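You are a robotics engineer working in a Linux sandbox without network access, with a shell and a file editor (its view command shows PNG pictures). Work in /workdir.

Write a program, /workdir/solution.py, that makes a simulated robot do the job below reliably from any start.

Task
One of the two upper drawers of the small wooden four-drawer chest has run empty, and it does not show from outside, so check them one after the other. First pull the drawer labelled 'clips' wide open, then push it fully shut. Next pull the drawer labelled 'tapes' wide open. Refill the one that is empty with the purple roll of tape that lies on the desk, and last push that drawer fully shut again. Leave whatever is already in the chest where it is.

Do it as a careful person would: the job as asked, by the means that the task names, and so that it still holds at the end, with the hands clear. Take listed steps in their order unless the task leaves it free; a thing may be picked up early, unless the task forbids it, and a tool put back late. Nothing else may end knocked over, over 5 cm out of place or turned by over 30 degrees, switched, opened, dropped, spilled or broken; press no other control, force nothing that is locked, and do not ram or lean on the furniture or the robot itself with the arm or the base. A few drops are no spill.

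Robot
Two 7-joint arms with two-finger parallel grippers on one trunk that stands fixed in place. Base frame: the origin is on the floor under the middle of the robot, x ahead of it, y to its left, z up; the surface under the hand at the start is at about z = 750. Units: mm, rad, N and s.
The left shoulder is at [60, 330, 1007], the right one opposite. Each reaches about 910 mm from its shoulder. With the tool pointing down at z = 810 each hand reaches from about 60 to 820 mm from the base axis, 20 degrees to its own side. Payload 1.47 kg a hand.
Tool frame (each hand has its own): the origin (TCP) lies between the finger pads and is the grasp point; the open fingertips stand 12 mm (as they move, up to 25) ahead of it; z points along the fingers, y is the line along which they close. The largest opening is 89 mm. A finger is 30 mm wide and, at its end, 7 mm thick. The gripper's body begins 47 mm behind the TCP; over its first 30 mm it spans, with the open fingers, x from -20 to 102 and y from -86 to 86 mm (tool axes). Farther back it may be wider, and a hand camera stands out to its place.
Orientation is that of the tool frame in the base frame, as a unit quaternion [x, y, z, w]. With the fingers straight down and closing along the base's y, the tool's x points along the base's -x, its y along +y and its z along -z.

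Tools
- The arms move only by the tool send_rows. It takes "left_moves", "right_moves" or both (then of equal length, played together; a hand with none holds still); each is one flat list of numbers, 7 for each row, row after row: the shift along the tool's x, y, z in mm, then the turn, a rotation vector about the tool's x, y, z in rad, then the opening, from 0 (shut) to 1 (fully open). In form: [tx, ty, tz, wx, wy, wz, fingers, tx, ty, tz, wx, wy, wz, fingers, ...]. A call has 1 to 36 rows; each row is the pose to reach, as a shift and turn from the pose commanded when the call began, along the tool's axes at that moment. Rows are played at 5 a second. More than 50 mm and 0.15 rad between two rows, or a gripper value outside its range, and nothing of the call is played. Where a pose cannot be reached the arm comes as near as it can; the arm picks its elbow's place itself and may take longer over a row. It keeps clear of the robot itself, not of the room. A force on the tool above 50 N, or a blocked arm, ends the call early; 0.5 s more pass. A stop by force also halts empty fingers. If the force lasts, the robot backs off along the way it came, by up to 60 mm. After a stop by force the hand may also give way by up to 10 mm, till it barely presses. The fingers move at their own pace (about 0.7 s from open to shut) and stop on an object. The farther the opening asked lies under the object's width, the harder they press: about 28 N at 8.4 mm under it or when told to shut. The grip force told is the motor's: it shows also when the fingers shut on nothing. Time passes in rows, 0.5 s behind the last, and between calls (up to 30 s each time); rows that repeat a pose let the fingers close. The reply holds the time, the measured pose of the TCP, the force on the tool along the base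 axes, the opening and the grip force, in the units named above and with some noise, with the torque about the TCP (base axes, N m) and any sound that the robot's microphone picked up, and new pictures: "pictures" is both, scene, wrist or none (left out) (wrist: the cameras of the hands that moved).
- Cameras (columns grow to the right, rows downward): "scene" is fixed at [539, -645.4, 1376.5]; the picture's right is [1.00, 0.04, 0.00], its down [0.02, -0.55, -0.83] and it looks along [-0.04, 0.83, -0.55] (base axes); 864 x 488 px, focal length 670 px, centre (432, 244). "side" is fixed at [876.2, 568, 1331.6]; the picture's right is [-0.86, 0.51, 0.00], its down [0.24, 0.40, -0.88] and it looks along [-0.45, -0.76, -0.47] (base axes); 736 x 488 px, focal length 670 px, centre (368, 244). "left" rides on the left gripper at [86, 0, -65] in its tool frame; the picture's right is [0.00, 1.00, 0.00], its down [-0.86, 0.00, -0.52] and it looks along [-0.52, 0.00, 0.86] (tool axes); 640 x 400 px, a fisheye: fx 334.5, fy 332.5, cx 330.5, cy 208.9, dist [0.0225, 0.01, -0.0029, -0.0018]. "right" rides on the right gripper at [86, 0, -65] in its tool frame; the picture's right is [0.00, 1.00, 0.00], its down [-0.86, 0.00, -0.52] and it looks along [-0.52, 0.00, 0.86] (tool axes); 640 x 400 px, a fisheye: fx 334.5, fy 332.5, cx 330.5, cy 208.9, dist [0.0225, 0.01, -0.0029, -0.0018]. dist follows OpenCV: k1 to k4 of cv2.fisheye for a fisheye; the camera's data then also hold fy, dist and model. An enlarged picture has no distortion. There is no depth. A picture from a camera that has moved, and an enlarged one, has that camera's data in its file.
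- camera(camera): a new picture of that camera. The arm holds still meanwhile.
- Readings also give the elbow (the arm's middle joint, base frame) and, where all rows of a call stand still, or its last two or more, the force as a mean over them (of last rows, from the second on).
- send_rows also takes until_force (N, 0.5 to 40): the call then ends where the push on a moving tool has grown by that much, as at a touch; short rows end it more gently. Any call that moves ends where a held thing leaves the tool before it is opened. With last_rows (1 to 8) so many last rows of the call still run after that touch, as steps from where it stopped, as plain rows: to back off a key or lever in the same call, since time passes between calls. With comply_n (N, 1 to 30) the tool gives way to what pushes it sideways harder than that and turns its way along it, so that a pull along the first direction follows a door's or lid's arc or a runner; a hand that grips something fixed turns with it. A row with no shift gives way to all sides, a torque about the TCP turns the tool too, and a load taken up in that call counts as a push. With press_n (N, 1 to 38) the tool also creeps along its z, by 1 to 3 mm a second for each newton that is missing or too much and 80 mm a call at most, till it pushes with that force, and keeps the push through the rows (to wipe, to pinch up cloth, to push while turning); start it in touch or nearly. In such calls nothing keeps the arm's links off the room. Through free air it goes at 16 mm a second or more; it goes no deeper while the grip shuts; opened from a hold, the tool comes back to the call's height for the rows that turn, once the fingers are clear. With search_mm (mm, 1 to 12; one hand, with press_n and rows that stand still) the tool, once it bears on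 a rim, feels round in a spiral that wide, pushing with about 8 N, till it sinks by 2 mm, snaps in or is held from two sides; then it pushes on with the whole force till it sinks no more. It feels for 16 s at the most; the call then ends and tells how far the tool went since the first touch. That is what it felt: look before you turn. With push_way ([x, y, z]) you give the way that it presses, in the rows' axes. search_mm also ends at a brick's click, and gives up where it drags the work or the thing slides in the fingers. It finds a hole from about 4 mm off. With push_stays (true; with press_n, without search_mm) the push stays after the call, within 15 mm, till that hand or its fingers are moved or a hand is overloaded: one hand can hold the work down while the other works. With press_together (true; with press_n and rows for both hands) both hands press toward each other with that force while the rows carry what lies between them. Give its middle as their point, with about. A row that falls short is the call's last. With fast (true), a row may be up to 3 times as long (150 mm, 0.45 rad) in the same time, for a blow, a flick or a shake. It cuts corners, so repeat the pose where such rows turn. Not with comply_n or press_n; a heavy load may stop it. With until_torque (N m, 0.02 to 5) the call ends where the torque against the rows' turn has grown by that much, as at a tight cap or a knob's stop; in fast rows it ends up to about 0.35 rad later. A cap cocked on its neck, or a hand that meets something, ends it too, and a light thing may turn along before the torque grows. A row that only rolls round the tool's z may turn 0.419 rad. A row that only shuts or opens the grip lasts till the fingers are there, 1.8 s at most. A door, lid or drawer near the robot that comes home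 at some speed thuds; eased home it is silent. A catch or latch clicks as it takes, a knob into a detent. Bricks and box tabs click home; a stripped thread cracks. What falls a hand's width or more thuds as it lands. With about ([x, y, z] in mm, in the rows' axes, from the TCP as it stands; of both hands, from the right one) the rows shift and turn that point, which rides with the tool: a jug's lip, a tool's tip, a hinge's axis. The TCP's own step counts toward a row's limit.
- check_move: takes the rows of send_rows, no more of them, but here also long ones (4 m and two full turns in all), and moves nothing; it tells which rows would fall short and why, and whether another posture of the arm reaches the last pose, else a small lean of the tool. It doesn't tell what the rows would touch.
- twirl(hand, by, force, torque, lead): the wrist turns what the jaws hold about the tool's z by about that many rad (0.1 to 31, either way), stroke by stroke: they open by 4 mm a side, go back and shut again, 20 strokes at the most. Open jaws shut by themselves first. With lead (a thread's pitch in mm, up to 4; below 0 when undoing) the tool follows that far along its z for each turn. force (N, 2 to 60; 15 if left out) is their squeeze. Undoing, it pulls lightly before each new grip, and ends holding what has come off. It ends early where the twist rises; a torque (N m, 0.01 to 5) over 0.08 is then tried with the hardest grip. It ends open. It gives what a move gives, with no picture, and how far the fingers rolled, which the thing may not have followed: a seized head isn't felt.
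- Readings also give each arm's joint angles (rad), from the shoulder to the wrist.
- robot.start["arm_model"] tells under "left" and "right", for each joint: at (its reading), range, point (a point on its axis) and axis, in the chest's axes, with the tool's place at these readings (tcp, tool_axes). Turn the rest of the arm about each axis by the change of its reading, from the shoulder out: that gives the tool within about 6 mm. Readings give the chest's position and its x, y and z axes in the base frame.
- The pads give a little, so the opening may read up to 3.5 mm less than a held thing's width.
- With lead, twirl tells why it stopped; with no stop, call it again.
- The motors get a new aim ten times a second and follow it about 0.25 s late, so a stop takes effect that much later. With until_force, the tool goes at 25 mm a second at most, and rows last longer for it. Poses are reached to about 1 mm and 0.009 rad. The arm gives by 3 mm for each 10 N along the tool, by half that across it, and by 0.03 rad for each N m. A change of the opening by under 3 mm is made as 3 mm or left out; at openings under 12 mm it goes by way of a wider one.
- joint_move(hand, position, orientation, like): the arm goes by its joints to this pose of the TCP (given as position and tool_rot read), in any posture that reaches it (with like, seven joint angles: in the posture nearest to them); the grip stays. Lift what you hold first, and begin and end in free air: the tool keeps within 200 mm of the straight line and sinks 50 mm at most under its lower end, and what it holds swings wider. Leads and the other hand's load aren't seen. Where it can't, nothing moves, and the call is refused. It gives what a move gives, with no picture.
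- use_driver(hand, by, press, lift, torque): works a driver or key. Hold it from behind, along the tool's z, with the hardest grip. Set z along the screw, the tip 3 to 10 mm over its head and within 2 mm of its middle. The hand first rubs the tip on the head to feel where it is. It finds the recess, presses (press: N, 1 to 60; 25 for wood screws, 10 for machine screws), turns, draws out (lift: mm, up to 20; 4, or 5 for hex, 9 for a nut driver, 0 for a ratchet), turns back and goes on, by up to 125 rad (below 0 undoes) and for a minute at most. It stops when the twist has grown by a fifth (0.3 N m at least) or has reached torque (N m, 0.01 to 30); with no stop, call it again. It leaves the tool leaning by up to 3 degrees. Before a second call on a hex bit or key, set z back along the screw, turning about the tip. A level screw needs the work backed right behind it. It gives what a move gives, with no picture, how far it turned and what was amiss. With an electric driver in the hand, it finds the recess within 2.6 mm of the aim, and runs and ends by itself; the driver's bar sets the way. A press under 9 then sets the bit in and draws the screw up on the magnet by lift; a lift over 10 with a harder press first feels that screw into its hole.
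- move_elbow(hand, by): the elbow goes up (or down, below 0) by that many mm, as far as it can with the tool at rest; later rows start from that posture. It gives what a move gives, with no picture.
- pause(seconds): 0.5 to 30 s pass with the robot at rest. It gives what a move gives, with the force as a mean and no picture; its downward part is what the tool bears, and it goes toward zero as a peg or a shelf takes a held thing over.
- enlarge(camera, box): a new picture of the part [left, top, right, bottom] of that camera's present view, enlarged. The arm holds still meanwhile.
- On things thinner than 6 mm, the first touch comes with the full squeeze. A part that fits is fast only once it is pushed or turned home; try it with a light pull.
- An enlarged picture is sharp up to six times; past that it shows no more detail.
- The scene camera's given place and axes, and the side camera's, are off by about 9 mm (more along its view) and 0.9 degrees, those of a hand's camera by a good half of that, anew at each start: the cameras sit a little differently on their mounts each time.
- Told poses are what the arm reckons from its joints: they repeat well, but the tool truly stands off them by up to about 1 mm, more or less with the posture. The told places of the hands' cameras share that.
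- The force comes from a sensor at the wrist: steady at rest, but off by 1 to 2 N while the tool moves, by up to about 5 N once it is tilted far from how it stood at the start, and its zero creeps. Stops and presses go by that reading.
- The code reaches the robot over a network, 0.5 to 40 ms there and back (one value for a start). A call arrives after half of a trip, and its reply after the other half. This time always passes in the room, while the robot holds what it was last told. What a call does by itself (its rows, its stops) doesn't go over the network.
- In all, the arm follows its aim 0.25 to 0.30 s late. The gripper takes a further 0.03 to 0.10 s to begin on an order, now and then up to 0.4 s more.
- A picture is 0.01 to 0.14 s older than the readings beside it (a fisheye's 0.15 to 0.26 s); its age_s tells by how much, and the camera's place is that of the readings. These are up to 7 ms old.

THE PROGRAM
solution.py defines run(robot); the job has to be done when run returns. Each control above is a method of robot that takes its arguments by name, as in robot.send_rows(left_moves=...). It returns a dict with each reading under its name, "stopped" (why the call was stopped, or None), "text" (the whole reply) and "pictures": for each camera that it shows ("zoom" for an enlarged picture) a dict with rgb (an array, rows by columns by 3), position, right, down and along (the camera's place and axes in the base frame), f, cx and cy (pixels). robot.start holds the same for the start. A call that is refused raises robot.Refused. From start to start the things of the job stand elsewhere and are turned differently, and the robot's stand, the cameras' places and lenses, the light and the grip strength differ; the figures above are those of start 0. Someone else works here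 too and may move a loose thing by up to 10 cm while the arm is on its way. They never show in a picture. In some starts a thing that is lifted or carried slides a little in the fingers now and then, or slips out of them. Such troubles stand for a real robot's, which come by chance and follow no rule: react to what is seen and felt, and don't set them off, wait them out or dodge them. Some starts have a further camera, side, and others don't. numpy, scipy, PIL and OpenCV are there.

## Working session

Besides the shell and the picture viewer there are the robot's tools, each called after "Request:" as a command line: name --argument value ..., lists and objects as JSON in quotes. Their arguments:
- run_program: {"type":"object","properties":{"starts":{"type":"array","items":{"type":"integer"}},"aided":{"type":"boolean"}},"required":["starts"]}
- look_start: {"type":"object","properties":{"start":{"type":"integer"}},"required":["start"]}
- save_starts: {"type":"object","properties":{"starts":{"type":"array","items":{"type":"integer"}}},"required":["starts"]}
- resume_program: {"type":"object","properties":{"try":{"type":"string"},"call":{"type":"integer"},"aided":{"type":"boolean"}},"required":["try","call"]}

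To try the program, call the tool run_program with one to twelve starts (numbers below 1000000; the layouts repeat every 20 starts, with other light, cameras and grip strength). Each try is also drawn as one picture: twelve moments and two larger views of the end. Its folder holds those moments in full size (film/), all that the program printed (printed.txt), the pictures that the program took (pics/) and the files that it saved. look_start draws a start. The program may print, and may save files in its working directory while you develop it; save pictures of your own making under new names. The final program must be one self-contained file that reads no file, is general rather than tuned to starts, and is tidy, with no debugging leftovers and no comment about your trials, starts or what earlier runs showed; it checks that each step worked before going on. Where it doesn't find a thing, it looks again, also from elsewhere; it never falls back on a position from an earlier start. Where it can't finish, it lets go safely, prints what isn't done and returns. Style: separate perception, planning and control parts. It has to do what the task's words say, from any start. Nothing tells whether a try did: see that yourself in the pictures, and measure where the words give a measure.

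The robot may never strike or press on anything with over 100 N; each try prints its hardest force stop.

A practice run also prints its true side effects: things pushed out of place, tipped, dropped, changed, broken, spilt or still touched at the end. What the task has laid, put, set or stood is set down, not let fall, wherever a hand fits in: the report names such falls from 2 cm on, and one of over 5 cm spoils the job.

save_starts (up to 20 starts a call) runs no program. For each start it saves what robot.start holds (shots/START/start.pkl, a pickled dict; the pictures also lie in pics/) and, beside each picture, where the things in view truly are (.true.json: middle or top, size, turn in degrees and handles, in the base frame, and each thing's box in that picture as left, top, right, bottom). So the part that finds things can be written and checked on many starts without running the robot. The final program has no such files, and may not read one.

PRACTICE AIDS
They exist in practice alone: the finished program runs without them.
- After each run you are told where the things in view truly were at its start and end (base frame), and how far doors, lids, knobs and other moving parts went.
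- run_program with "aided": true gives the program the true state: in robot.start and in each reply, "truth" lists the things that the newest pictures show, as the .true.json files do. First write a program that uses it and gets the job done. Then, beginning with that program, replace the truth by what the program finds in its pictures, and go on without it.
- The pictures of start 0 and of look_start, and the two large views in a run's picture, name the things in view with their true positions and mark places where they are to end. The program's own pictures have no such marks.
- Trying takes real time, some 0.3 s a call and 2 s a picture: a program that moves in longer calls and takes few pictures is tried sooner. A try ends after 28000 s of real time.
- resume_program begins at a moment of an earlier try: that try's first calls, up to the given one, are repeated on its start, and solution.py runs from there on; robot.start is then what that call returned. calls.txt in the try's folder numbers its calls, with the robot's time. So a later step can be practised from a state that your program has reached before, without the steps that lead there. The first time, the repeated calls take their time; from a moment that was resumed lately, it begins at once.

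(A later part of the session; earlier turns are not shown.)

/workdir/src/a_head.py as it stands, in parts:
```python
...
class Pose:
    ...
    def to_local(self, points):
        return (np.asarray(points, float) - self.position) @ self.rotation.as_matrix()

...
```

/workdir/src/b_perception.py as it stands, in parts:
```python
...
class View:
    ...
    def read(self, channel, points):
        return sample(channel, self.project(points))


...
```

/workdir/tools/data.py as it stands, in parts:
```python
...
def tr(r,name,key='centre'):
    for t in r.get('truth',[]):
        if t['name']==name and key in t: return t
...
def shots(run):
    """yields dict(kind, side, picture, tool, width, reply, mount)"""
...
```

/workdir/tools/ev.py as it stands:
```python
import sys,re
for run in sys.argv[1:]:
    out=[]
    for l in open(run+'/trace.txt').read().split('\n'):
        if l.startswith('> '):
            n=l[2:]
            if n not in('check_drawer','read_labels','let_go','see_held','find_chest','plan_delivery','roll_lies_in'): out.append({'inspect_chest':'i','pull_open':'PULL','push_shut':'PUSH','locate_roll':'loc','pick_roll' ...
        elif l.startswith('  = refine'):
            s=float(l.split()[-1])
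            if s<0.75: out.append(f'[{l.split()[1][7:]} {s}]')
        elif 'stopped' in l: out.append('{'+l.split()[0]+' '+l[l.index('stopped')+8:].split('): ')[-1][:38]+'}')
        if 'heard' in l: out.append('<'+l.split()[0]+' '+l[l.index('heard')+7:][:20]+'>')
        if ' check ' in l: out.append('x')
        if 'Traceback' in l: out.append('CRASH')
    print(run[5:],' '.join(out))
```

Request:
run_program --starts '[20,21,22,40,41,42,60,61,62,80,81,82]' --aided true

```text
start 20: the program ran to its end; ended at 55 s after 41 calls; force stops 0; side effects: none; picture: runs/011_start20/film.png
truly, at the start (base frame, mm): 'clips' drawer middle [751.0, -140.0, 817.0], slid to 0.0 (shut 0.0, open 90.0); 'tapes' drawer middle [751.0, -71.0, 817.0], slid to 0.0 (shut 0.0, open 90.0); plum washi tape middle [445.0, 101.0, 758.0], turned 88.0 degrees; 'tapes' drawer top [759.0, -71.0, 805.0], turned -90.0 degrees; eraser middle [550.0, -250.0, 756.0], turned -90.0 degrees
truly, at the end (base frame, mm): 'clips' drawer middle [751.0, -140.0, 817.0], slid to 0.0 (shut 0.0, open 90.0); 'tapes' drawer middle [661.0, -71.0, 817.0], slid to 90.0 (shut 0.0, open 90.0); plum washi tape middle [643.0, 29.0, 758.0], turned -55.0 degrees; 'tapes' drawer top [669.0, -71.0, 805.0], turned -90.0 degrees; small drawer chest middle [760.0, -105.0, 799.0], turned -90.0 degrees; 'erasers' drawer middle [751.0, -71.0, 770.0], slid to 0.0 (shut 0.0, open 90.0); 'spare' drawer middle [751.0, -140.0, 770.0], slid to 0.0 (shut 0.0, open 90.0); label printer's power key middle [766.0, -284.0, 788.0], slid to -0.0 (shut 0.0, open 2.0); eraser middle [550.0, -250.0, 756.0], turned -90.0 degrees; misspelt label middle [695.0, -290.0, 750.0], turned -66.0 degrees; print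 key middle [766.0, -332.0, 788.0], slid to -0.0 (shut 0.0, open 2.0); label printer middle [810.0, -310.0, 768.0], turned -90.0 degrees; cassette flap middle [840.0, -310.0, 785.0], turned to -0.0 degrees (shut 0.0, open 110.0); HB pencil middle [966.0, -135.0, 754.0], turned -90.0 degrees; 2B pencil middle [966.0, -168.0, 754.0], turned -92.0 degrees; sage brush pen middle [868.0, 196.0, 767.0], turned 13.0 degrees
truly, parts that move: 'clips' drawer slides from 0 (shut) to 90 (open) mm: 0 at the start, 0 to 0 on the way, 0 at the end; 'tapes' drawer slides from 0 (shut) to 90 (open) mm: 0 at the start, 0 to 90 on the way, 90 at the end; 'spare' drawer slides from 0 (shut) to 90 (open) mm: 0 at the start, 0 to 0 on the way, 0 at the end; label printer's power key slides from 0 (shut) to 2 (open) mm: -0 at the start, -0 to -0 on the way, -0 at the end; 'erasers' drawer slides from 0 (shut) to 90 (open) mm: 0 at the start, 0 to 0 on the way, 0 at the end; print key slides from 0 (shut) to 2 (open) mm: -0 at the start, -0 to -0 on the way, -0 at the end; cassette flap turns from 0 (shut) to 110 (open) degrees: -0 at the start, -0 to -0 on the way, -0 at the end; binder clip lever turns from 0 (shut) to 68 (open) degrees: 31.4 at the start, 31.4 to 31.4 on the way, 31.4 at the end
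DROP dy 44 [([643.0, 29.0, 758.0], 180)] [656.1 -70.7 750. ]

start 21: the program ran to its end; ended at 52 s after 41 calls; force stops 0; side effects: none; picture: runs/011_start21/film.png
truly, at the start (base frame, mm): 'clips' drawer middle [751.0, -140.0, 817.0], slid to 0.0 (shut 0.0, open 90.0); 'tapes' drawer middle [751.0, -71.0, 817.0], slid to 0.0 (shut 0.0, open 90.0); plum washi tape middle [464.0, 154.0, 758.0], turned 170.0 degrees; 'tapes' drawer top [759.0, -71.0, 805.0], turned -90.0 degrees
truly, at the end (base frame, mm): 'clips' drawer middle [751.0, -140.0, 817.0], slid to 0.0 (shut 0.0, open 90.0); 'tapes' drawer middle [661.0, -71.0, 817.0], slid to 90.0 (shut 0.0, open 90.0); plum washi tape middle [652.0, -62.0, 827.0], turned 148.0 degrees; 'tapes' drawer top [669.0, -71.0, 805.0], turned -90.0 degrees; small drawer chest middle [760.0, -105.0, 799.0], turned -90.0 degrees; 'erasers' drawer middle [751.0, -71.0, 770.0], slid to 0.0 (shut 0.0, open 90.0); 'spare' drawer middle [751.0, -140.0, 770.0], slid to 0.0 (shut 0.0, open 90.0); label printer's power key middle [766.0, -284.0, 788.0], slid to -0.0 (shut 0.0, open 2.0); eraser middle [550.0, -250.0, 756.0], turned -90.0 degrees; misspelt label middle [695.0, -290.0, 750.0], turned -66.0 degrees; print key middle [766.0, -332.0, 788.0], slid to -0.0 (shut 0.0, open 2.0); label printer middle [810.0, -310.0, 768.0], turned -90.0 degrees; cassette flap middle [840.0, -310.0, 785.0], turned to -0.0 degrees (shut 0.0, open 110.0); HB pencil middle [966.0, -135.0, 754.0], turned -90.0 degrees; 2B pencil middle [966.0, -168.0, 754.0], turned -92.0 degrees; sage brush pen middle [868.0, 196.0, 767.0], turned 13.0 degrees
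truly, parts that move: 'clips' drawer slides from 0 (shut) to 90 (open) mm: 0 at the start, 0 to 0 on the way, 0 at the end; 'tapes' drawer slides from 0 (shut) to 90 (open) mm: 0 at the start, 0 to 90 on the way, 90 at the end; 'spare' drawer slides from 0 (shut) to 90 (open) mm: 0 at the start, 0 to 0 on the way, 0 at the end; label printer's power key slides from 0 (shut) to 2 (open) mm: -0 at the start, -0 to -0 on the way, -0 at the end; 'erasers' drawer slides from 0 (shut) to 90 (open) mm: 0 at the start, 0 to 0 on the way, 0 at the end; print key slides from 0 (shut) to 2 (open) mm: -0 at the start, -0 to -0 on the way, -0 at the end; cassette flap turns from 0 (shut) to 110 (open) degrees: -0 at the start, -0 to -0 on the way, -0 at the end; binder clip lever turns from 0 (shut) to 68 (open) degrees: 31.4 at the start, 31.4 to 31.4 on the way, 31.4 at the end
DROP dy 15 [([652.0, -62.0, 827.0], 51)] [656.9 -71.4 750.1]

start 22: the program ran to its end; ended at 53 s after 41 calls; force stops 0; side effects: none; picture: runs/011_start22/film.png
truly, at the start (base frame, mm): 'clips' drawer middle [701.0, -139.0, 817.0], slid to 0.0 (shut 0.0, open 90.0); 'tapes' drawer middle [701.0, -70.0, 817.0], slid to 0.0 (shut 0.0, open 90.0); plum washi tape middle [381.0, 113.0, 758.0], turned -97.0 degrees; eraser middle [500.0, -250.0, 756.0], turned -90.0 degrees
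truly, at the end (base frame, mm): 'clips' drawer middle [701.0, -139.0, 817.0], slid to 0.1 (shut 0.0, open 90.0); 'tapes' drawer middle [610.0, -71.0, 817.0], slid to 90.0 (shut 0.0, open 90.0); plum washi tape middle [593.0, -17.0, 758.0], turned 125.0 degrees; 'tapes' drawer top [618.0, -71.0, 805.0], turned -90.0 degrees; small drawer chest middle [710.0, -105.0, 799.0], turned -90.0 degrees; 'erasers' drawer middle [700.0, -70.0, 770.0], slid to 0.0 (shut 0.0, open 90.0); 'spare' drawer middle [701.0, -139.0, 770.0], slid to 0.0 (shut 0.0, open 90.0); label printer's power key middle [716.0, -284.0, 788.0], slid to -0.0 (shut 0.0, open 2.0); eraser middle [500.0, -250.0, 756.0], turned -90.0 degrees; misspelt label middle [645.0, -290.0, 750.0], turned -66.0 degrees; print key middle [716.0, -332.0, 788.0], slid to -0.0 (shut 0.0, open 2.0); label printer middle [760.0, -310.0, 768.0], turned -90.0 degrees; cassette flap middle [790.0, -310.0, 785.0], turned to -0.0 degrees (shut 0.0, open 110.0); HB pencil middle [916.0, -135.0, 754.0], turned -90.0 degrees; 2B pencil middle [916.0, -168.0, 754.0], turned -92.0 degrees; sage brush pen middle [818.0, 196.0, 767.0], turned 13.0 degrees
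truly, parts that move: 'clips' drawer slides from 0 (shut) to 90 (open) mm: 0 at the start, 0 to 0.1 on the way, 0.1 at the end; 'tapes' drawer slides from 0 (shut) to 90 (open) mm: 0 at the start, 0 to 90 on the way, 90 at the end; 'spare' drawer slides from 0 (shut) to 90 (open) mm: 0 at the start, 0 to 0 on the way, 0 at the end; label printer's power key slides from 0 (shut) to 2 (open) mm: -0 at the start, -0 to -0 on the way, -0 at the end; 'erasers' drawer slides from 0 (shut) to 90 (open) mm: 0 at the start, 0 to 0 on the way, 0 at the end; print key slides from 0 (shut) to 2 (open) mm: -0 at the start, -0 to -0 on the way, -0 at the end; cassette flap turns from 0 (shut) to 110 (open) degrees: -0 at the start, -0 to -0 on the way, -0 at the end; binder clip lever turns from 0 (shut) to 68 (open) degrees: 31.4 at the start, 31.4 to 31.4 on the way, 31.4 at the end
DROP dy 38 [([593.0, -17.0, 758.0], 180)] [605.5 -71.3 750.9]

start 40: the program ran to its end; ended at 65 s after 58 calls; force stops 0; side effects: none; picture: runs/011_start40/film.png
truly, at the start (base frame, mm): 'clips' drawer middle [751.0, -140.0, 817.0], slid to 0.0 (shut 0.0, open 90.0); 'tapes' drawer middle [751.0, -71.0, 817.0], slid to 0.0 (shut 0.0, open 90.0); plum washi tape middle [445.0, 101.0, 758.0], turned 88.0 degrees; 'tapes' drawer top [759.0, -71.0, 805.0], turned -90.0 degrees
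truly, at the end (base frame, mm): 'clips' drawer middle [751.0, -140.0, 817.0], slid to 0.0 (shut 0.0, open 90.0); 'tapes' drawer middle [661.0, -70.0, 817.0], slid to 90.0 (shut 0.0, open 90.0); plum washi tape middle [652.0, -84.0, 828.0], turned -35.0 degrees; 'tapes' drawer top [669.0, -70.0, 805.0], turned -90.0 degrees; small drawer chest middle [760.0, -105.0, 799.0], turned -90.0 degrees; 'erasers' drawer middle [751.0, -71.0, 770.0], slid to 0.0 (shut 0.0, open 90.0); 'spare' drawer middle [751.0, -140.0, 770.0], slid to 0.0 (shut 0.0, open 90.0); label printer's power key middle [766.0, -284.0, 788.0], slid to -0.0 (shut 0.0, open 2.0); eraser middle [550.0, -250.0, 756.0], turned -90.0 degrees; misspelt label middle [695.0, -290.0, 750.0], turned -66.0 degrees; print key middle [766.0, -332.0, 788.0], slid to -0.0 (shut 0.0, open 2.0); label printer middle [810.0, -310.0, 768.0], turned -90.0 degrees; cassette flap middle [840.0, -310.0, 785.0], turned to -0.0 degrees (shut 0.0, open 110.0); HB pencil middle [966.0, -135.0, 754.0], turned -90.0 degrees; 2B pencil middle [966.0, -168.0, 754.0], turned -92.0 degrees; sage brush pen middle [868.0, 196.0, 767.0], turned 13.0 degrees
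truly, parts that move: 'clips' drawer slides from 0 (shut) to 90 (open) mm: 0 at the start, 0 to 0 on the way, 0 at the end; 'tapes' drawer slides from 0 (shut) to 90 (open) mm: 0 at the start, 0 to 90 on the way, 90 at the end; 'spare' drawer slides from 0 (shut) to 90 (open) mm: 0 at the start, 0 to 0 on the way, 0 at the end; 'erasers' drawer slides from 0 (shut) to 90 (open) mm: 0 at the start, 0 to 0 on the way, 0 at the end; label printer's power key slides from 0 (shut) to 2 (open) mm: -0 at the start, -0 to -0 on the way, -0 at the end; print key slides from 0 (shut) to 2 (open) mm: -0 at the start, -0 to -0 on the way, -0 at the end; cassette flap turns from 0 (shut) to 110 (open) degrees: -0 at the start, -0 to -0 on the way, -0 at the end; binder clip lever turns from 0 (shut) to 68 (open) degrees: 31.4 at the start, 31.4 to 31.4 on the way, 31.4 at the end
DROP dy 16 [([652.0, -84.0, 828.0], 116)] [656.1 -70.7 749.1]

start 41: the program ran to its end; ended at 53 s after 41 calls; force stops 0; side effects: none; picture: runs/011_start41/film.png
truly, at the start (base frame, mm): 'clips' drawer middle [751.0, -139.0, 817.0], slid to 0.0 (shut 0.0, open 90.0); 'tapes' drawer middle [751.0, -70.0, 817.0], slid to 0.0 (shut 0.0, open 90.0); plum washi tape middle [464.0, 154.0, 758.0], turned 170.0 degrees; 'tapes' drawer top [759.0, -70.0, 805.0], turned -90.0 degrees; eraser middle [550.0, -250.0, 756.0], turned -90.0 degrees
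truly, at the end (base frame, mm): 'clips' drawer middle [751.0, -139.0, 817.0], slid to 0.1 (shut 0.0, open 90.0); 'tapes' drawer middle [661.0, -70.0, 817.0], slid to 90.0 (shut 0.0, open 90.0); plum washi tape middle [650.0, -77.0, 813.0], turned -121.0 degrees; 'tapes' drawer top [669.0, -70.0, 805.0], turned -90.0 degrees; small drawer chest middle [760.0, -105.0, 799.0], turned -90.0 degrees; 'erasers' drawer middle [751.0, -70.0, 770.0], slid to 0.0 (shut 0.0, open 90.0); 'spare' drawer middle [751.0, -139.0, 770.0], slid to 0.1 (shut 0.0, open 90.0); label printer's power key middle [766.0, -284.0, 788.0], slid to -0.0 (shut 0.0, open 2.0); eraser middle [550.0, -250.0, 756.0], turned -90.0 degrees; misspelt label middle [695.0, -290.0, 750.0], turned -66.0 degrees; print key middle [766.0, -332.0, 788.0], slid to -0.0 (shut 0.0, open 2.0); label printer middle [810.0, -310.0, 768.0], turned -90.0 degrees; cassette flap middle [840.0, -310.0, 785.0], turned to -0.0 degrees (shut 0.0, open 110.0); label tape cassette middle [840.0, -310.0, 769.0], turned -90.0 degrees; HB pencil middle [966.0, -135.0, 754.0], turned -90.0 degrees; 2B pencil middle [966.0, -168.0, 754.0], turned -92.0 degrees
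truly, parts that move: 'clips' drawer slides from 0 (shut) to 90 (open) mm: 0 at the start, 0 to 0.1 on the way, 0.1 at the end; 'tapes' drawer slides from 0 (shut) to 90 (open) mm: 0 at the start, 0 to 90 on the way, 90 at the end; 'spare' drawer slides from 0 (shut) to 90 (open) mm: 0 at the start, 0 to 0.1 on the way, 0.1 at the end; 'erasers' drawer slides from 0 (shut) to 90 (open) mm: 0 at the start, 0 to 0 on the way, 0 at the end; label printer's power key slides from 0 (shut) to 2 (open) mm: -0 at the start, -0 to -0 on the way, -0 at the end; print key slides from 0 (shut) to 2 (open) mm: -0 at the start, -0 to -0 on the way, -0 at the end; cassette flap turns from 0 (shut) to 110 (open) degrees: -0 at the start, -0 to -0 on the way, -0 at the end; binder clip lever turns from 0 (shut) to 68 (open) degrees: 31.4 at the start, 31.4 to 31.4 on the way, 31.4 at the end
DROP dy 28 [([650.0, -77.0, 813.0], 180)] [657.5 -69.4 750.9]

start 42: the program ran to its end; ended at 52 s after 41 calls; force stops 0; side effects: none; picture: runs/011_start42/film.png
truly, at the start (base frame, mm): 'clips' drawer middle [701.0, -140.0, 817.0], slid to 0.0 (shut 0.0, open 90.0); 'tapes' drawer middle [701.0, -71.0, 817.0], slid to 0.0 (shut 0.0, open 90.0); plum washi tape middle [381.0, 113.0, 758.0], turned -97.0 degrees; 'tapes' drawer top [709.0, -71.0, 805.0], turned -90.0 degrees; eraser middle [500.0, -250.0, 756.0], turned -90.0 degrees; misspelt label middle [645.0, -290.0, 750.0], turned -66.0 degrees; small drawer chest middle [711.0, -105.0, 799.0], turned -90.0 degrees; label printer's power key middle [716.0, -284.0, 788.0], slid to -0.0 (shut 0.0, open 2.0); 'spare' drawer middle [701.0, -140.0, 770.0], slid to 0.0 (shut 0.0, open 90.0); print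 key middle [716.0, -332.0, 788.0], slid to -0.0 (shut 0.0, open 2.0)
truly, at the end (base frame, mm): 'clips' drawer middle [701.0, -140.0, 817.0], slid to 0.0 (shut 0.0, open 90.0); 'tapes' drawer middle [611.0, -71.0, 817.0], slid to 90.0 (shut 0.0, open 90.0); plum washi tape middle [596.0, -42.0, 850.0], turned -124.0 degrees; 'tapes' drawer top [619.0, -71.0, 805.0], turned -90.0 degrees; small drawer chest middle [710.0, -105.0, 799.0], turned -90.0 degrees; 'erasers' drawer middle [701.0, -71.0, 770.0], slid to 0.0 (shut 0.0, open 90.0); 'spare' drawer middle [701.0, -140.0, 770.0], slid to 0.0 (shut 0.0, open 90.0); label printer's power key middle [716.0, -284.0, 788.0], slid to -0.0 (shut 0.0, open 2.0); eraser middle [500.0, -250.0, 756.0], turned -90.0 degrees; misspelt label middle [645.0, -290.0, 750.0], turned -66.0 degrees; print key middle [716.0, -332.0, 788.0], slid to -0.0 (shut 0.0, open 2.0); label printer middle [760.0, -310.0, 768.0], turned -90.0 degrees; cassette flap middle [790.0, -310.0, 785.0], turned to -0.0 degrees (shut 0.0, open 110.0); HB pencil middle [916.0, -135.0, 754.0], turned -90.0 degrees; 2B pencil middle [916.0, -168.0, 754.0], turned -92.0 degrees; sage brush pen middle [818.0, 196.0, 767.0], turned 13.0 degrees
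truly, parts that move: 'clips' drawer slides from 0 (shut) to 90 (open) mm: 0 at the start, 0 to 0 on the way, 0 at the end; 'tapes' drawer slides from 0 (shut) to 90 (open) mm: 0 at the start, 0 to 90 on the way, 90 at the end; label printer's power key slides from 0 (shut) to 2 (open) mm: -0 at the start, -0 to -0 on the way, -0 at the end; 'spare' drawer slides from 0 (shut) to 90 (open) mm: 0 at the start, 0 to 0 on the way, 0 at the end; print key slides from 0 (shut) to 2 (open) mm: -0 at the start, -0 to -0 on the way, -0 at the end; 'erasers' drawer slides from 0 (shut) to 90 (open) mm: 0 at the start, 0 to 0 on the way, 0 at the end; cassette flap turns from 0 (shut) to 110 (open) degrees: -0 at the start, -0 to -0 on the way, -0 at the end; binder clip lever turns from 0 (shut) to 68 (open) degrees: 31.4 at the start, 31.4 to 31.4 on the way, 31.4 at the end
DROP dy 30 [([596.0, -42.0, 850.0], 0)] [605.3 -71.5 750.8]

start 60: the program ran to its end; ended at 109 s after 98 calls; force stops 0; side effects: none; picture: runs/011_start60/film.png
truly, at the start (base frame, mm): 'clips' drawer middle [751.0, -139.0, 817.0], slid to 0.0 (shut 0.0, open 90.0); 'tapes' drawer middle [751.0, -70.0, 817.0], slid to 0.0 (shut 0.0, open 90.0); plum washi tape middle [445.0, 101.0, 758.0], turned 88.0 degrees; 'tapes' drawer top [759.0, -70.0, 805.0], turned -90.0 degrees; eraser middle [550.0, -250.0, 756.0], turned -90.0 degrees
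truly, at the end (base frame, mm): 'clips' drawer middle [751.0, -139.0, 817.0], slid to 0.0 (shut 0.0, open 90.0); 'tapes' drawer middle [661.0, -70.0, 817.0], slid to 90.0 (shut 0.0, open 90.0); plum washi tape middle [646.0, -10.0, 758.0], turned -27.0 degrees; 'tapes' drawer top [669.0, -70.0, 805.0], turned -90.0 degrees; small drawer chest middle [760.0, -105.0, 799.0], turned -90.0 degrees; 'erasers' drawer middle [751.0, -70.0, 770.0], slid to 0.0 (shut 0.0, open 90.0); 'spare' drawer middle [751.0, -139.0, 770.0], slid to 0.0 (shut 0.0, open 90.0); label printer's power key middle [766.0, -284.0, 788.0], slid to -0.0 (shut 0.0, open 2.0); eraser middle [550.0, -250.0, 756.0], turned -90.0 degrees; misspelt label middle [695.0, -290.0, 750.0], turned -66.0 degrees; print key middle [766.0, -332.0, 788.0], slid to -0.0 (shut 0.0, open 2.0); label printer middle [810.0, -310.0, 768.0], turned -90.0 degrees; cassette flap middle [840.0, -310.0, 785.0], turned to -0.0 degrees (shut 0.0, open 110.0); label tape cassette middle [840.0, -310.0, 769.0], turned -90.0 degrees; HB pencil middle [966.0, -135.0, 754.0], turned -90.0 degrees; 2B pencil middle [966.0, -168.0, 754.0], turned -92.0 degrees
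truly, parts that move: 'clips' drawer slides from 0 (shut) to 90 (open) mm: 0 at the start, 0 to 0 on the way, 0 at the end; 'tapes' drawer slides from 0 (shut) to 90 (open) mm: 0 at the start, 0 to 90 on the way, 90 at the end; 'spare' drawer slides from 0 (shut) to 90 (open) mm: 0 at the start, 0 to 0 on the way, 0 at the end; label printer's power key slides from 0 (shut) to 2 (open) mm: -0 at the start, -0 to -0 on the way, -0 at the end; 'erasers' drawer slides from 0 (shut) to 90 (open) mm: 0 at the start, 0 to 0 on the way, 0 at the end; print key slides from 0 (shut) to 2 (open) mm: -0 at the start, -0 to -0 on the way, -0 at the end; cassette flap turns from 0 (shut) to 110 (open) degrees: -0 at the start, -0 to -0 on the way, -0 at the end; binder clip lever turns from 0 (shut) to 68 (open) degrees: 31.4 at the start, 31.4 to 31.4 on the way, 31.4 at the end
DROP dy 39 [([646.0, -10.0, 758.0], 180)] [657.9 -69.7 749.6]

start 61: the program ran to its end; ended at 67 s after 58 calls; force stops 0; side effects: none; picture: runs/011_start61/film.png
truly, at the start (base frame, mm): 'clips' drawer middle [751.0, -140.0, 817.0], slid to 0.0 (shut 0.0, open 90.0); 'tapes' drawer middle [751.0, -71.0, 817.0], slid to 0.0 (shut 0.0, open 90.0); plum washi tape middle [464.0, 154.0, 758.0], turned 170.0 degrees; 'tapes' drawer top [759.0, -71.0, 805.0], turned -90.0 degrees; eraser middle [550.0, -250.0, 756.0], turned -90.0 degrees
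truly, at the end (base frame, mm): 'clips' drawer middle [751.0, -140.0, 817.0], slid to 0.0 (shut 0.0, open 90.0); 'tapes' drawer middle [661.0, -71.0, 817.0], slid to 90.0 (shut 0.0, open 90.0); plum washi tape middle [642.0, 21.0, 758.0], turned -147.0 degrees; 'tapes' drawer top [669.0, -71.0, 805.0], turned -90.0 degrees; small drawer chest middle [760.0, -105.0, 799.0], turned -90.0 degrees; 'erasers' drawer middle [751.0, -71.0, 770.0], slid to 0.0 (shut 0.0, open 90.0); 'spare' drawer middle [751.0, -140.0, 770.0], slid to 0.0 (shut 0.0, open 90.0); label printer's power key middle [766.0, -284.0, 788.0], slid to -0.0 (shut 0.0, open 2.0); eraser middle [550.0, -250.0, 756.0], turned -90.0 degrees; misspelt label middle [695.0, -290.0, 750.0], turned -66.0 degrees; print key middle [766.0, -332.0, 788.0], slid to -0.0 (shut 0.0, open 2.0); label printer middle [810.0, -310.0, 768.0], turned -90.0 degrees; cassette flap middle [840.0, -310.0, 785.0], turned to -0.0 degrees (shut 0.0, open 110.0); HB pencil middle [966.0, -135.0, 754.0], turned -90.0 degrees; 2B pencil middle [966.0, -168.0, 754.0], turned -92.0 degrees; sage brush pen middle [868.0, 196.0, 767.0], turned 13.0 degrees
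truly, parts that move: 'clips' drawer slides from 0 (shut) to 90 (open) mm: 0 at the start, 0 to 0 on the way, 0 at the end; 'tapes' drawer slides from 0 (shut) to 90 (open) mm: 0 at the start, 0 to 90 on the way, 90 at the end; 'spare' drawer slides from 0 (shut) to 90 (open) mm: 0 at the start, 0 to 0 on the way, 0 at the end; label printer's power key slides from 0 (shut) to 2 (open) mm: -0 at the start, -0 to -0 on the way, -0 at the end; 'erasers' drawer slides from 0 (shut) to 90 (open) mm: 0 at the start, 0 to 0 on the way, 0 at the end; print key slides from 0 (shut) to 2 (open) mm: -0 at the start, -0 to -0 on the way, -0 at the end; cassette flap turns from 0 (shut) to 110 (open) degrees: -0 at the start, -0 to -0 on the way, -0 at the end; planner cover turns from 0 (shut) to 180 (open) degrees: 177.9 at the start, 177.9 to 177.9 on the way, 177.9 at the end
DROP dy 45 [([642.0, 21.0, 758.0], 180)] [655.6 -70.8 749.7]

start 62: the program ran to its end; ended at 67 s after 58 calls; force stops 0; side effects: none; picture: runs/011_start62/film.png
truly, at the start (base frame, mm): 'clips' drawer middle [701.0, -140.0, 817.0], slid to 0.0 (shut 0.0, open 90.0); 'tapes' drawer middle [701.0, -71.0, 817.0], slid to 0.0 (shut 0.0, open 90.0); plum washi tape middle [381.0, 113.0, 758.0], turned -97.0 degrees; eraser middle [500.0, -250.0, 756.0], turned -90.0 degrees
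truly, at the end (base frame, mm): 'clips' drawer middle [701.0, -140.0, 817.0], slid to 0.0 (shut 0.0, open 90.0); 'tapes' drawer middle [611.0, -71.0, 817.0], slid to 90.0 (shut 0.0, open 90.0); plum washi tape middle [595.0, -16.0, 758.0], turned 136.0 degrees; 'tapes' drawer top [619.0, -71.0, 805.0], turned -90.0 degrees; small drawer chest middle [710.0, -105.0, 799.0], turned -90.0 degrees; 'erasers' drawer middle [701.0, -71.0, 770.0], slid to 0.0 (shut 0.0, open 90.0); 'spare' drawer middle [701.0, -140.0, 770.0], slid to 0.0 (shut 0.0, open 90.0); label printer's power key middle [716.0, -284.0, 788.0], slid to -0.0 (shut 0.0, open 2.0); eraser middle [500.0, -250.0, 756.0], turned -90.0 degrees; misspelt label middle [645.0, -290.0, 750.0], turned -66.0 degrees; print key middle [716.0, -332.0, 788.0], slid to -0.0 (shut 0.0, open 2.0); label printer middle [760.0, -310.0, 768.0], turned -90.0 degrees; cassette flap middle [790.0, -310.0, 785.0], turned to -0.0 degrees (shut 0.0, open 110.0); HB pencil middle [916.0, -135.0, 754.0], turned -90.0 degrees; 2B pencil middle [916.0, -168.0, 754.0], turned -92.0 degrees; sage brush pen middle [818.0, 196.0, 767.0], turned 13.0 degrees
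truly, parts that move: 'clips' drawer slides from 0 (shut) to 90 (open) mm: 0 at the start, 0 to 0 on the way, 0 at the end; 'tapes' drawer slides from 0 (shut) to 90 (open) mm: 0 at the start, 0 to 90 on the way, 90 at the end; 'spare' drawer slides from 0 (shut) to 90 (open) mm: 0 at the start, 0 to 0 on the way, 0 at the end; label printer's power key slides from 0 (shut) to 2 (open) mm: -0 at the start, -0 to -0 on the way, -0 at the end; 'erasers' drawer slides from 0 (shut) to 90 (open) mm: 0 at the start, 0 to 0 on the way, 0 at the end; print key slides from 0 (shut) to 2 (open) mm: -0 at the start, -0 to -0 on the way, -0 at the end; cassette flap turns from 0 (shut) to 110 (open) degrees: -0 at the start, -0 to -0 on the way, -0 at the end; binder clip lever turns from 0 (shut) to 68 (open) degrees: 31.4 at the start, 31.4 to 31.4 on the way, 31.4 at the end
DROP dy 36 [([595.0, -16.0, 758.0], 180)] [606.1 -72.  749.4]

start 80: the program ran to its end; ended at 65 s after 58 calls; force stops 0; side effects: none; picture: runs/011_start80/film.png
truly, at the start (base frame, mm): 'clips' drawer middle [751.0, -139.0, 817.0], slid to 0.0 (shut 0.0, open 90.0); 'tapes' drawer middle [751.0, -70.0, 817.0], slid to 0.0 (shut 0.0, open 90.0); plum washi tape middle [445.0, 101.0, 758.0], turned 88.0 degrees; 'tapes' drawer top [759.0, -70.0, 805.0], turned -90.0 degrees
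truly, at the end (base frame, mm): 'clips' drawer middle [751.0, -139.0, 817.0], slid to 0.1 (shut 0.0, open 90.0); 'tapes' drawer middle [661.0, -70.0, 817.0], slid to 89.8 (shut 0.0, open 90.0); plum washi tape middle [640.0, 15.0, 758.0], turned 23.0 degrees; 'tapes' drawer top [669.0, -70.0, 805.0], turned -90.0 degrees; small drawer chest middle [760.0, -105.0, 799.0], turned -90.0 degrees; 'erasers' drawer middle [751.0, -70.0, 770.0], slid to 0.0 (shut 0.0, open 90.0); 'spare' drawer middle [751.0, -139.0, 770.0], slid to 0.0 (shut 0.0, open 90.0); label printer's power key middle [766.0, -284.0, 788.0], slid to -0.0 (shut 0.0, open 2.0); eraser middle [550.0, -250.0, 756.0], turned -90.0 degrees; misspelt label middle [695.0, -290.0, 750.0], turned -66.0 degrees; print key middle [766.0, -332.0, 788.0], slid to -0.0 (shut 0.0, open 2.0); label printer middle [810.0, -310.0, 768.0], turned -90.0 degrees; cassette flap middle [840.0, -310.0, 785.0], turned to -0.0 degrees (shut 0.0, open 110.0); HB pencil middle [966.0, -135.0, 754.0], turned -90.0 degrees; 2B pencil middle [966.0, -168.0, 754.0], turned -92.0 degrees; sage brush pen middle [868.0, 196.0, 767.0], turned 13.0 degrees
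truly, parts that move: 'clips' drawer slides from 0 (shut) to 90 (open) mm: 0 at the start, 0 to 0.1 on the way, 0.1 at the end; 'tapes' drawer slides from 0 (shut) to 90 (open) mm: 0 at the start, 0 to 89.8 on the way, 89.8 at the end; 'spare' drawer slides from 0 (shut) to 90 (open) mm: 0 at the start, 0 to 0 on the way, 0 at the end; 'erasers' drawer slides from 0 (shut) to 90 (open) mm: 0 at the start, 0 to 0 on the way, 0 at the end; label printer's power key slides from 0 (shut) to 2 (open) mm: -0 at the start, -0 to -0 on the way, -0 at the end; print key slides from 0 (shut) to 2 (open) mm: -0 at the start, -0 to -0 on the way, -0 at the end; cassette flap turns from 0 (shut) to 110 (open) degrees: -0 at the start, -0 to -0 on the way, -0 at the end; binder clip lever turns from 0 (shut) to 68 (open) degrees: 31.4 at the start, 31.4 to 31.4 on the way, 31.4 at the end
DROP dy 48 [([640.0, 15.0, 758.0], 180)] [654.9 -69.3 751. ]

start 81: the program ran to its end; ended at 52 s after 41 calls; force stops 0; side effects: none; picture: runs/011_start81/film.png
truly, at the start (base frame, mm): 'clips' drawer middle [751.0, -139.0, 817.0], slid to 0.0 (shut 0.0, open 90.0); 'tapes' drawer middle [751.0, -70.0, 817.0], slid to 0.0 (shut 0.0, open 90.0); plum washi tape middle [464.0, 154.0, 758.0], turned 170.0 degrees; 'tapes' drawer top [759.0, -70.0, 805.0], turned -90.0 degrees
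truly, at the end (base frame, mm): 'clips' drawer middle [751.0, -140.0, 817.0], slid to 0.0 (shut 0.0, open 90.0); 'tapes' drawer middle [661.0, -71.0, 817.0], slid to 90.0 (shut 0.0, open 90.0); plum washi tape middle [651.0, -81.0, 827.0], turned -139.0 degrees; 'tapes' drawer top [669.0, -71.0, 805.0], turned -90.0 degrees; small drawer chest middle [760.0, -105.0, 799.0], turned -90.0 degrees; 'erasers' drawer middle [751.0, -71.0, 770.0], slid to 0.0 (shut 0.0, open 90.0); 'spare' drawer middle [751.0, -140.0, 770.0], slid to 0.0 (shut 0.0, open 90.0); label printer's power key middle [766.0, -284.0, 788.0], slid to -0.0 (shut 0.0, open 2.0); eraser middle [550.0, -250.0, 756.0], turned -90.0 degrees; misspelt label middle [695.0, -290.0, 750.0], turned -66.0 degrees; print key middle [766.0, -332.0, 788.0], slid to -0.0 (shut 0.0, open 2.0); label printer middle [810.0, -310.0, 768.0], turned -90.0 degrees; cassette flap middle [840.0, -310.0, 785.0], turned to -0.0 degrees (shut 0.0, open 110.0); label tape cassette middle [840.0, -310.0, 769.0], turned -90.0 degrees; HB pencil middle [966.0, -135.0, 754.0], turned -90.0 degrees; 2B pencil middle [966.0, -168.0, 754.0], turned -92.0 degrees
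truly, parts that move: 'clips' drawer slides from 0 (shut) to 90 (open) mm: 0 at the start, 0 to 0 on the way, 0 at the end; 'tapes' drawer slides from 0 (shut) to 90 (open) mm: 0 at the start, 0 to 90 on the way, 90 at the end; 'spare' drawer slides from 0 (shut) to 90 (open) mm: 0 at the start, 0 to 0 on the way, 0 at the end; label printer's power key slides from 0 (shut) to 2 (open) mm: -0 at the start, -0 to -0 on the way, -0 at the end; 'erasers' drawer slides from 0 (shut) to 90 (open) mm: 0 at the start, 0 to 0 on the way, 0 at the end; print key slides from 0 (shut) to 2 (open) mm: -0 at the start, -0 to -0 on the way, -0 at the end; cassette flap turns from 0 (shut) to 110 (open) degrees: -0 at the start, -0 to -0 on the way, -0 at the end; binder clip lever turns from 0 (shut) to 68 (open) degrees: 31.4 at the start, 31.4 to 31.4 on the way, 31.4 at the end
DROP dy 20 [([651.0, -81.0, 827.0], 125)] [657.2 -71.5 750.4]

start 82: the program ran to its end; ended at 53 s after 41 calls; force stops 0; side effects: none; picture: runs/011_start82/film.png
truly, at the start (base frame, mm): 'clips' drawer middle [701.0, -139.0, 817.0], slid to 0.0 (shut 0.0, open 90.0); 'tapes' drawer middle [701.0, -70.0, 817.0], slid to 0.0 (shut 0.0, open 90.0); plum washi tape middle [381.0, 113.0, 758.0], turned -97.0 degrees; 'tapes' drawer top [709.0, -70.0, 805.0], turned -90.0 degrees; eraser middle [500.0, -250.0, 756.0], turned -90.0 degrees
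truly, at the end (base frame, mm): 'clips' drawer middle [701.0, -140.0, 817.0], slid to 0.1 (shut 0.0, open 90.0); 'tapes' drawer middle [611.0, -71.0, 817.0], slid to 90.0 (shut 0.0, open 90.0); plum washi tape middle [597.0, -55.0, 827.0], turned 180.0 degrees; 'tapes' drawer top [619.0, -71.0, 805.0], turned -90.0 degrees; small drawer chest middle [710.0, -105.0, 799.0], turned -90.0 degrees; 'erasers' drawer middle [701.0, -71.0, 770.0], slid to 0.0 (shut 0.0, open 90.0); 'spare' drawer middle [701.0, -140.0, 770.0], slid to 0.0 (shut 0.0, open 90.0); label printer's power key middle [716.0, -284.0, 788.0], slid to -0.0 (shut 0.0, open 2.0); eraser middle [500.0, -250.0, 756.0], turned -90.0 degrees; misspelt label middle [645.0, -290.0, 750.0], turned -66.0 degrees; print key middle [716.0, -332.0, 788.0], slid to -0.0 (shut 0.0, open 2.0); label printer middle [760.0, -310.0, 768.0], turned -90.0 degrees; cassette flap middle [790.0, -310.0, 785.0], turned to -0.0 degrees (shut 0.0, open 110.0); HB pencil middle [916.0, -135.0, 754.0], turned -90.0 degrees; 2B pencil middle [916.0, -168.0, 754.0], turned -92.0 degrees; sage brush pen middle [818.0, 196.0, 767.0], turned 13.0 degrees
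truly, parts that move: 'clips' drawer slides from 0 (shut) to 90 (open) mm: 0 at the start, 0 to 0.1 on the way, 0.1 at the end; 'tapes' drawer slides from 0 (shut) to 90 (open) mm: 0 at the start, 0 to 90 on the way, 90 at the end; 'spare' drawer slides from 0 (shut) to 90 (open) mm: 0 at the start, 0 to 0 on the way, 0 at the end; label printer's power key slides from 0 (shut) to 2 (open) mm: -0 at the start, -0 to -0 on the way, -0 at the end; 'erasers' drawer slides from 0 (shut) to 90 (open) mm: 0 at the start, 0 to 0 on the way, 0 at the end; print key slides from 0 (shut) to 2 (open) mm: -0 at the start, -0 to -0 on the way, -0 at the end; cassette flap turns from 0 (shut) to 110 (open) degrees: -0 at the start, -0 to -0 on the way, -0 at the end; binder clip lever turns from 0 (shut) to 68 (open) degrees: 31.4 at the start, 31.4 to 31.4 on the way, 31.4 at the end
DROP dy 26 [([597.0, -55.0, 827.0], 90)] [605.8 -71.  750. ]
```

```bash
cd /workdir; python3 - <<'E'
import cv2,glob,numpy as np
sel=[]
for s in (21,40,81,82,42,22):
    fs=sorted(glob.glob(f'/workdir/runs/011_start{s}/pics/*right.png'))
    sel.append(cv2.resize(cv2.imread(fs[-1])[0:250,190:490],None,fx=1.5,fy=1.5,interpolation=cv2.INTER_CUBIC))
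cv2.imwrite('/workdir/view/a.jpg',np.vstack([np.hstack(sel[:3]),np.hstack(sel[3:])]))
E
for s in 40 60 61 62 80; do grep -B1 'left the tool' runs/011_start$s/trace.txt | grep '#' | cut -c1-60; grep -B4 'left the tool' runs/011_start$s/trace.txt | grep '#' | head -2| cut -c1-60; echo; done;  python3 tools/ev.py runs/011_start{40,60,61,62,80}
```

```text
    #50 t52.7 send r [633.1   5.5 884.7] w 0.0 F [-0.4  0.2 
    #47 t47.8 send r [494.4  38.4 777.8] w 65.9 F [-0.4  0.2
    #48 t49.5 send r [494.6  38.8 778.1] w 42.8 F [-0.1  0.1




011_start40 i clr PULL i loc pick [roll 0.19] loc pick i
011_start60 i clr PULL i loc pick [roll 0.06] loc pick {#50 the held thing left the tool; the comm} <#50 thud> loc [roll 0.71] aside pick desk [roll 0.72] loc pick i
011_start61 i clr PULL i loc pick [roll 0.07] loc pick i
011_start62 i clr PULL i loc pick [roll 0.06] loc pick i
011_start80 i clr PULL i loc pick [roll 0.12] loc pick i
```

View /workdir/view/a.jpg

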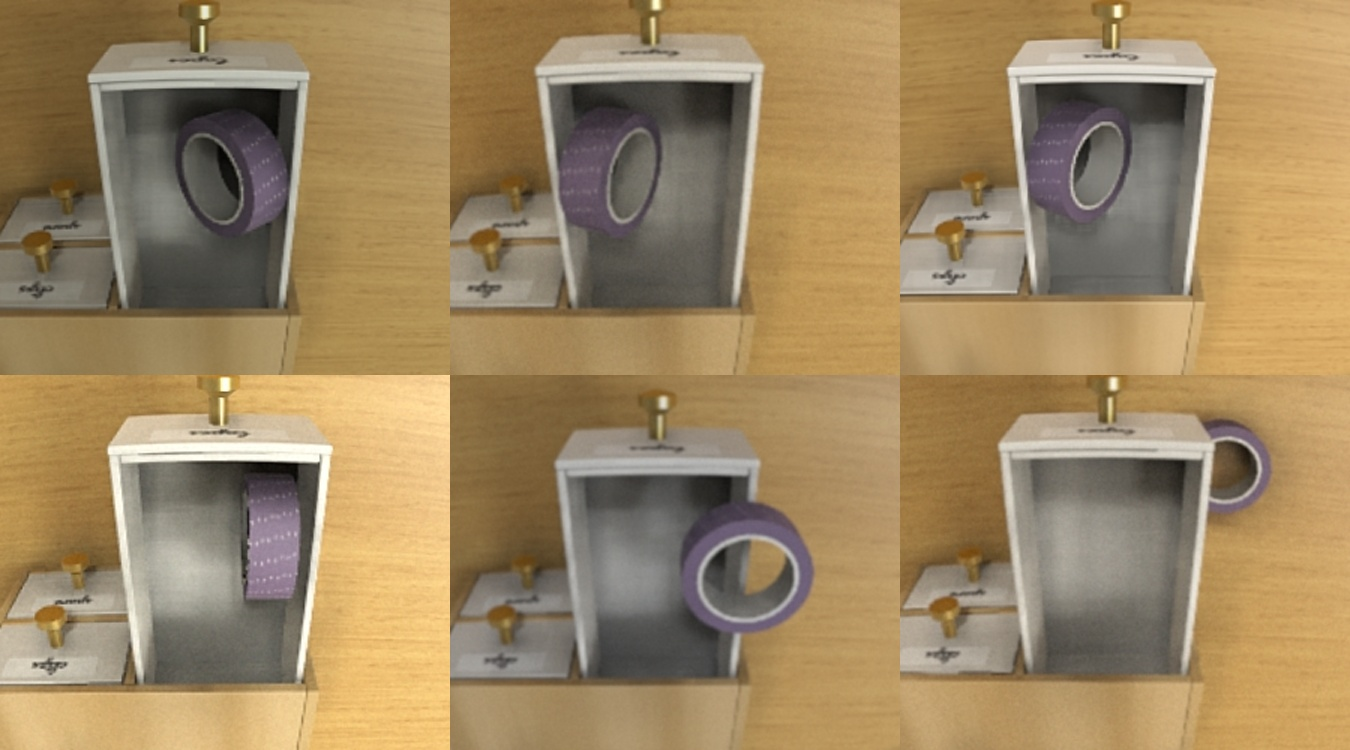

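```bash
cd /workdir; cat > tools/slide.py <<'E'
exec(open('tools/data.py').read())
for run in sorted(sum([glob.glob(a) for a in sys.argv[1:]],[])):
    out=[]
    for s in shots(run):
        t=tr(s['reply'],'plum washi tape')
        if s['kind']=='camera' and 38<s['width']<45 and t:
            out.append((s['tool'].to_local(t['centre']).round(0).tolist(),t['tilt']))
    print(run[5:],out)
E
python3 tools/slide.py 'runs/010*' 'runs/011_start60' 'runs/009_start[37]' 'runs/009_start1[48]'; for r in runs/010*; do grep -A3 'see_held' $r/trace.txt | grep -h refine_chest | cut -c17-90; done; grep -h 'truly' /dev/null; for s in 40 61 62 80 60; do grep 'camera right' runs/011_start$s/trace.txt | grep -o "plum w', [0-9]*, [^)]*" | uniq | head -2 | tr '\n' ' '; echo; done
```

```text
009_start14 [([-3.0, 1.0, 16.0], 0), ([-2.0, 0.0, 16.0], 0)]
009_start18 [([1.0, 1.0, 16.0], 0), ([0.0, 1.0, 16.0], 5)]
009_start3 [([-1.0, -0.0, 18.0], 0), ([-1.0, 0.0, 16.0], 1)]
009_start7 [([-1.0, 0.0, 17.0], 0)]
010_start1 [([-0.0, 0.0, 21.0], 0)]
010_start12 [([-1.0, 0.0, 22.0], 0)]
010_start2 [([-2.0, 1.0, 21.0], 0)]
010_start4 [([-1.0, -0.0, 21.0], 0), ([-1.0, -0.0, 27.0], 0), ([-1.0, -0.0, 21.0], 0)]
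010_start5 [([-1.0, -0.0, 22.0], 0)]
010_start6 [([-0.0, 1.0, 21.0], 0)]
010_start8 [([-1.0, -0.0, 20.0], 0)]
010_start9 [([-1.0, -1.0, 20.0], 0), ([-1.0, 1.0, 20.0], 0)]
011_start60 [([2.0, 0.0, 25.0], 0)]
 Chest[ 702.8 -107.4  748.7] yaw1.6 [ 0.  90.1] 0.76
 Chest[ 652.8 -105.8  749.4] yaw0.8 [ 0.  90.2] 0.74
 Chest[ 652.7 -104.8  749.7] yaw1.2 [ 0.  90.4] 0.79
 Chest[ 701.9 -105.1  750. ] yaw0.6 [ 0.  90.3] 0.81
 Chest[650.4 -55.7 749.5] yaw0.9 [ 0.  90.6] 0.79
 Chest[702.2 -57.4 749.1] yaw1.3 [ 0.  90.7] 0.75
 Chest[ 654.3 -104.4  749.7] yaw0.8 [ 0.  90.5] 0.82
 Chest[ 651.1 -104.5  749.1] yaw0.6 [ 0.  90.5] 0.77
plum w', 0, [445.0, 101.0, 758.0] plum w', 0, [423.0, 29.0, 758.0] 
plum w', 0, [464.0, 154.0, 758.0] plum w', 0, [476.0, 215.0, 758.0] 
plum w', 0, [381.0, 113.0, 758.0] plum w', 0, [443.0, 94.0, 758.0] 
plum w', 0, [445.0, 101.0, 758.0] plum w', 0, [411.0, 45.0, 758.0] 
plum w', 0, [445.0, 101.0, 758.0] plum w', 0, [496.0, 40.0, 758.0] 
```

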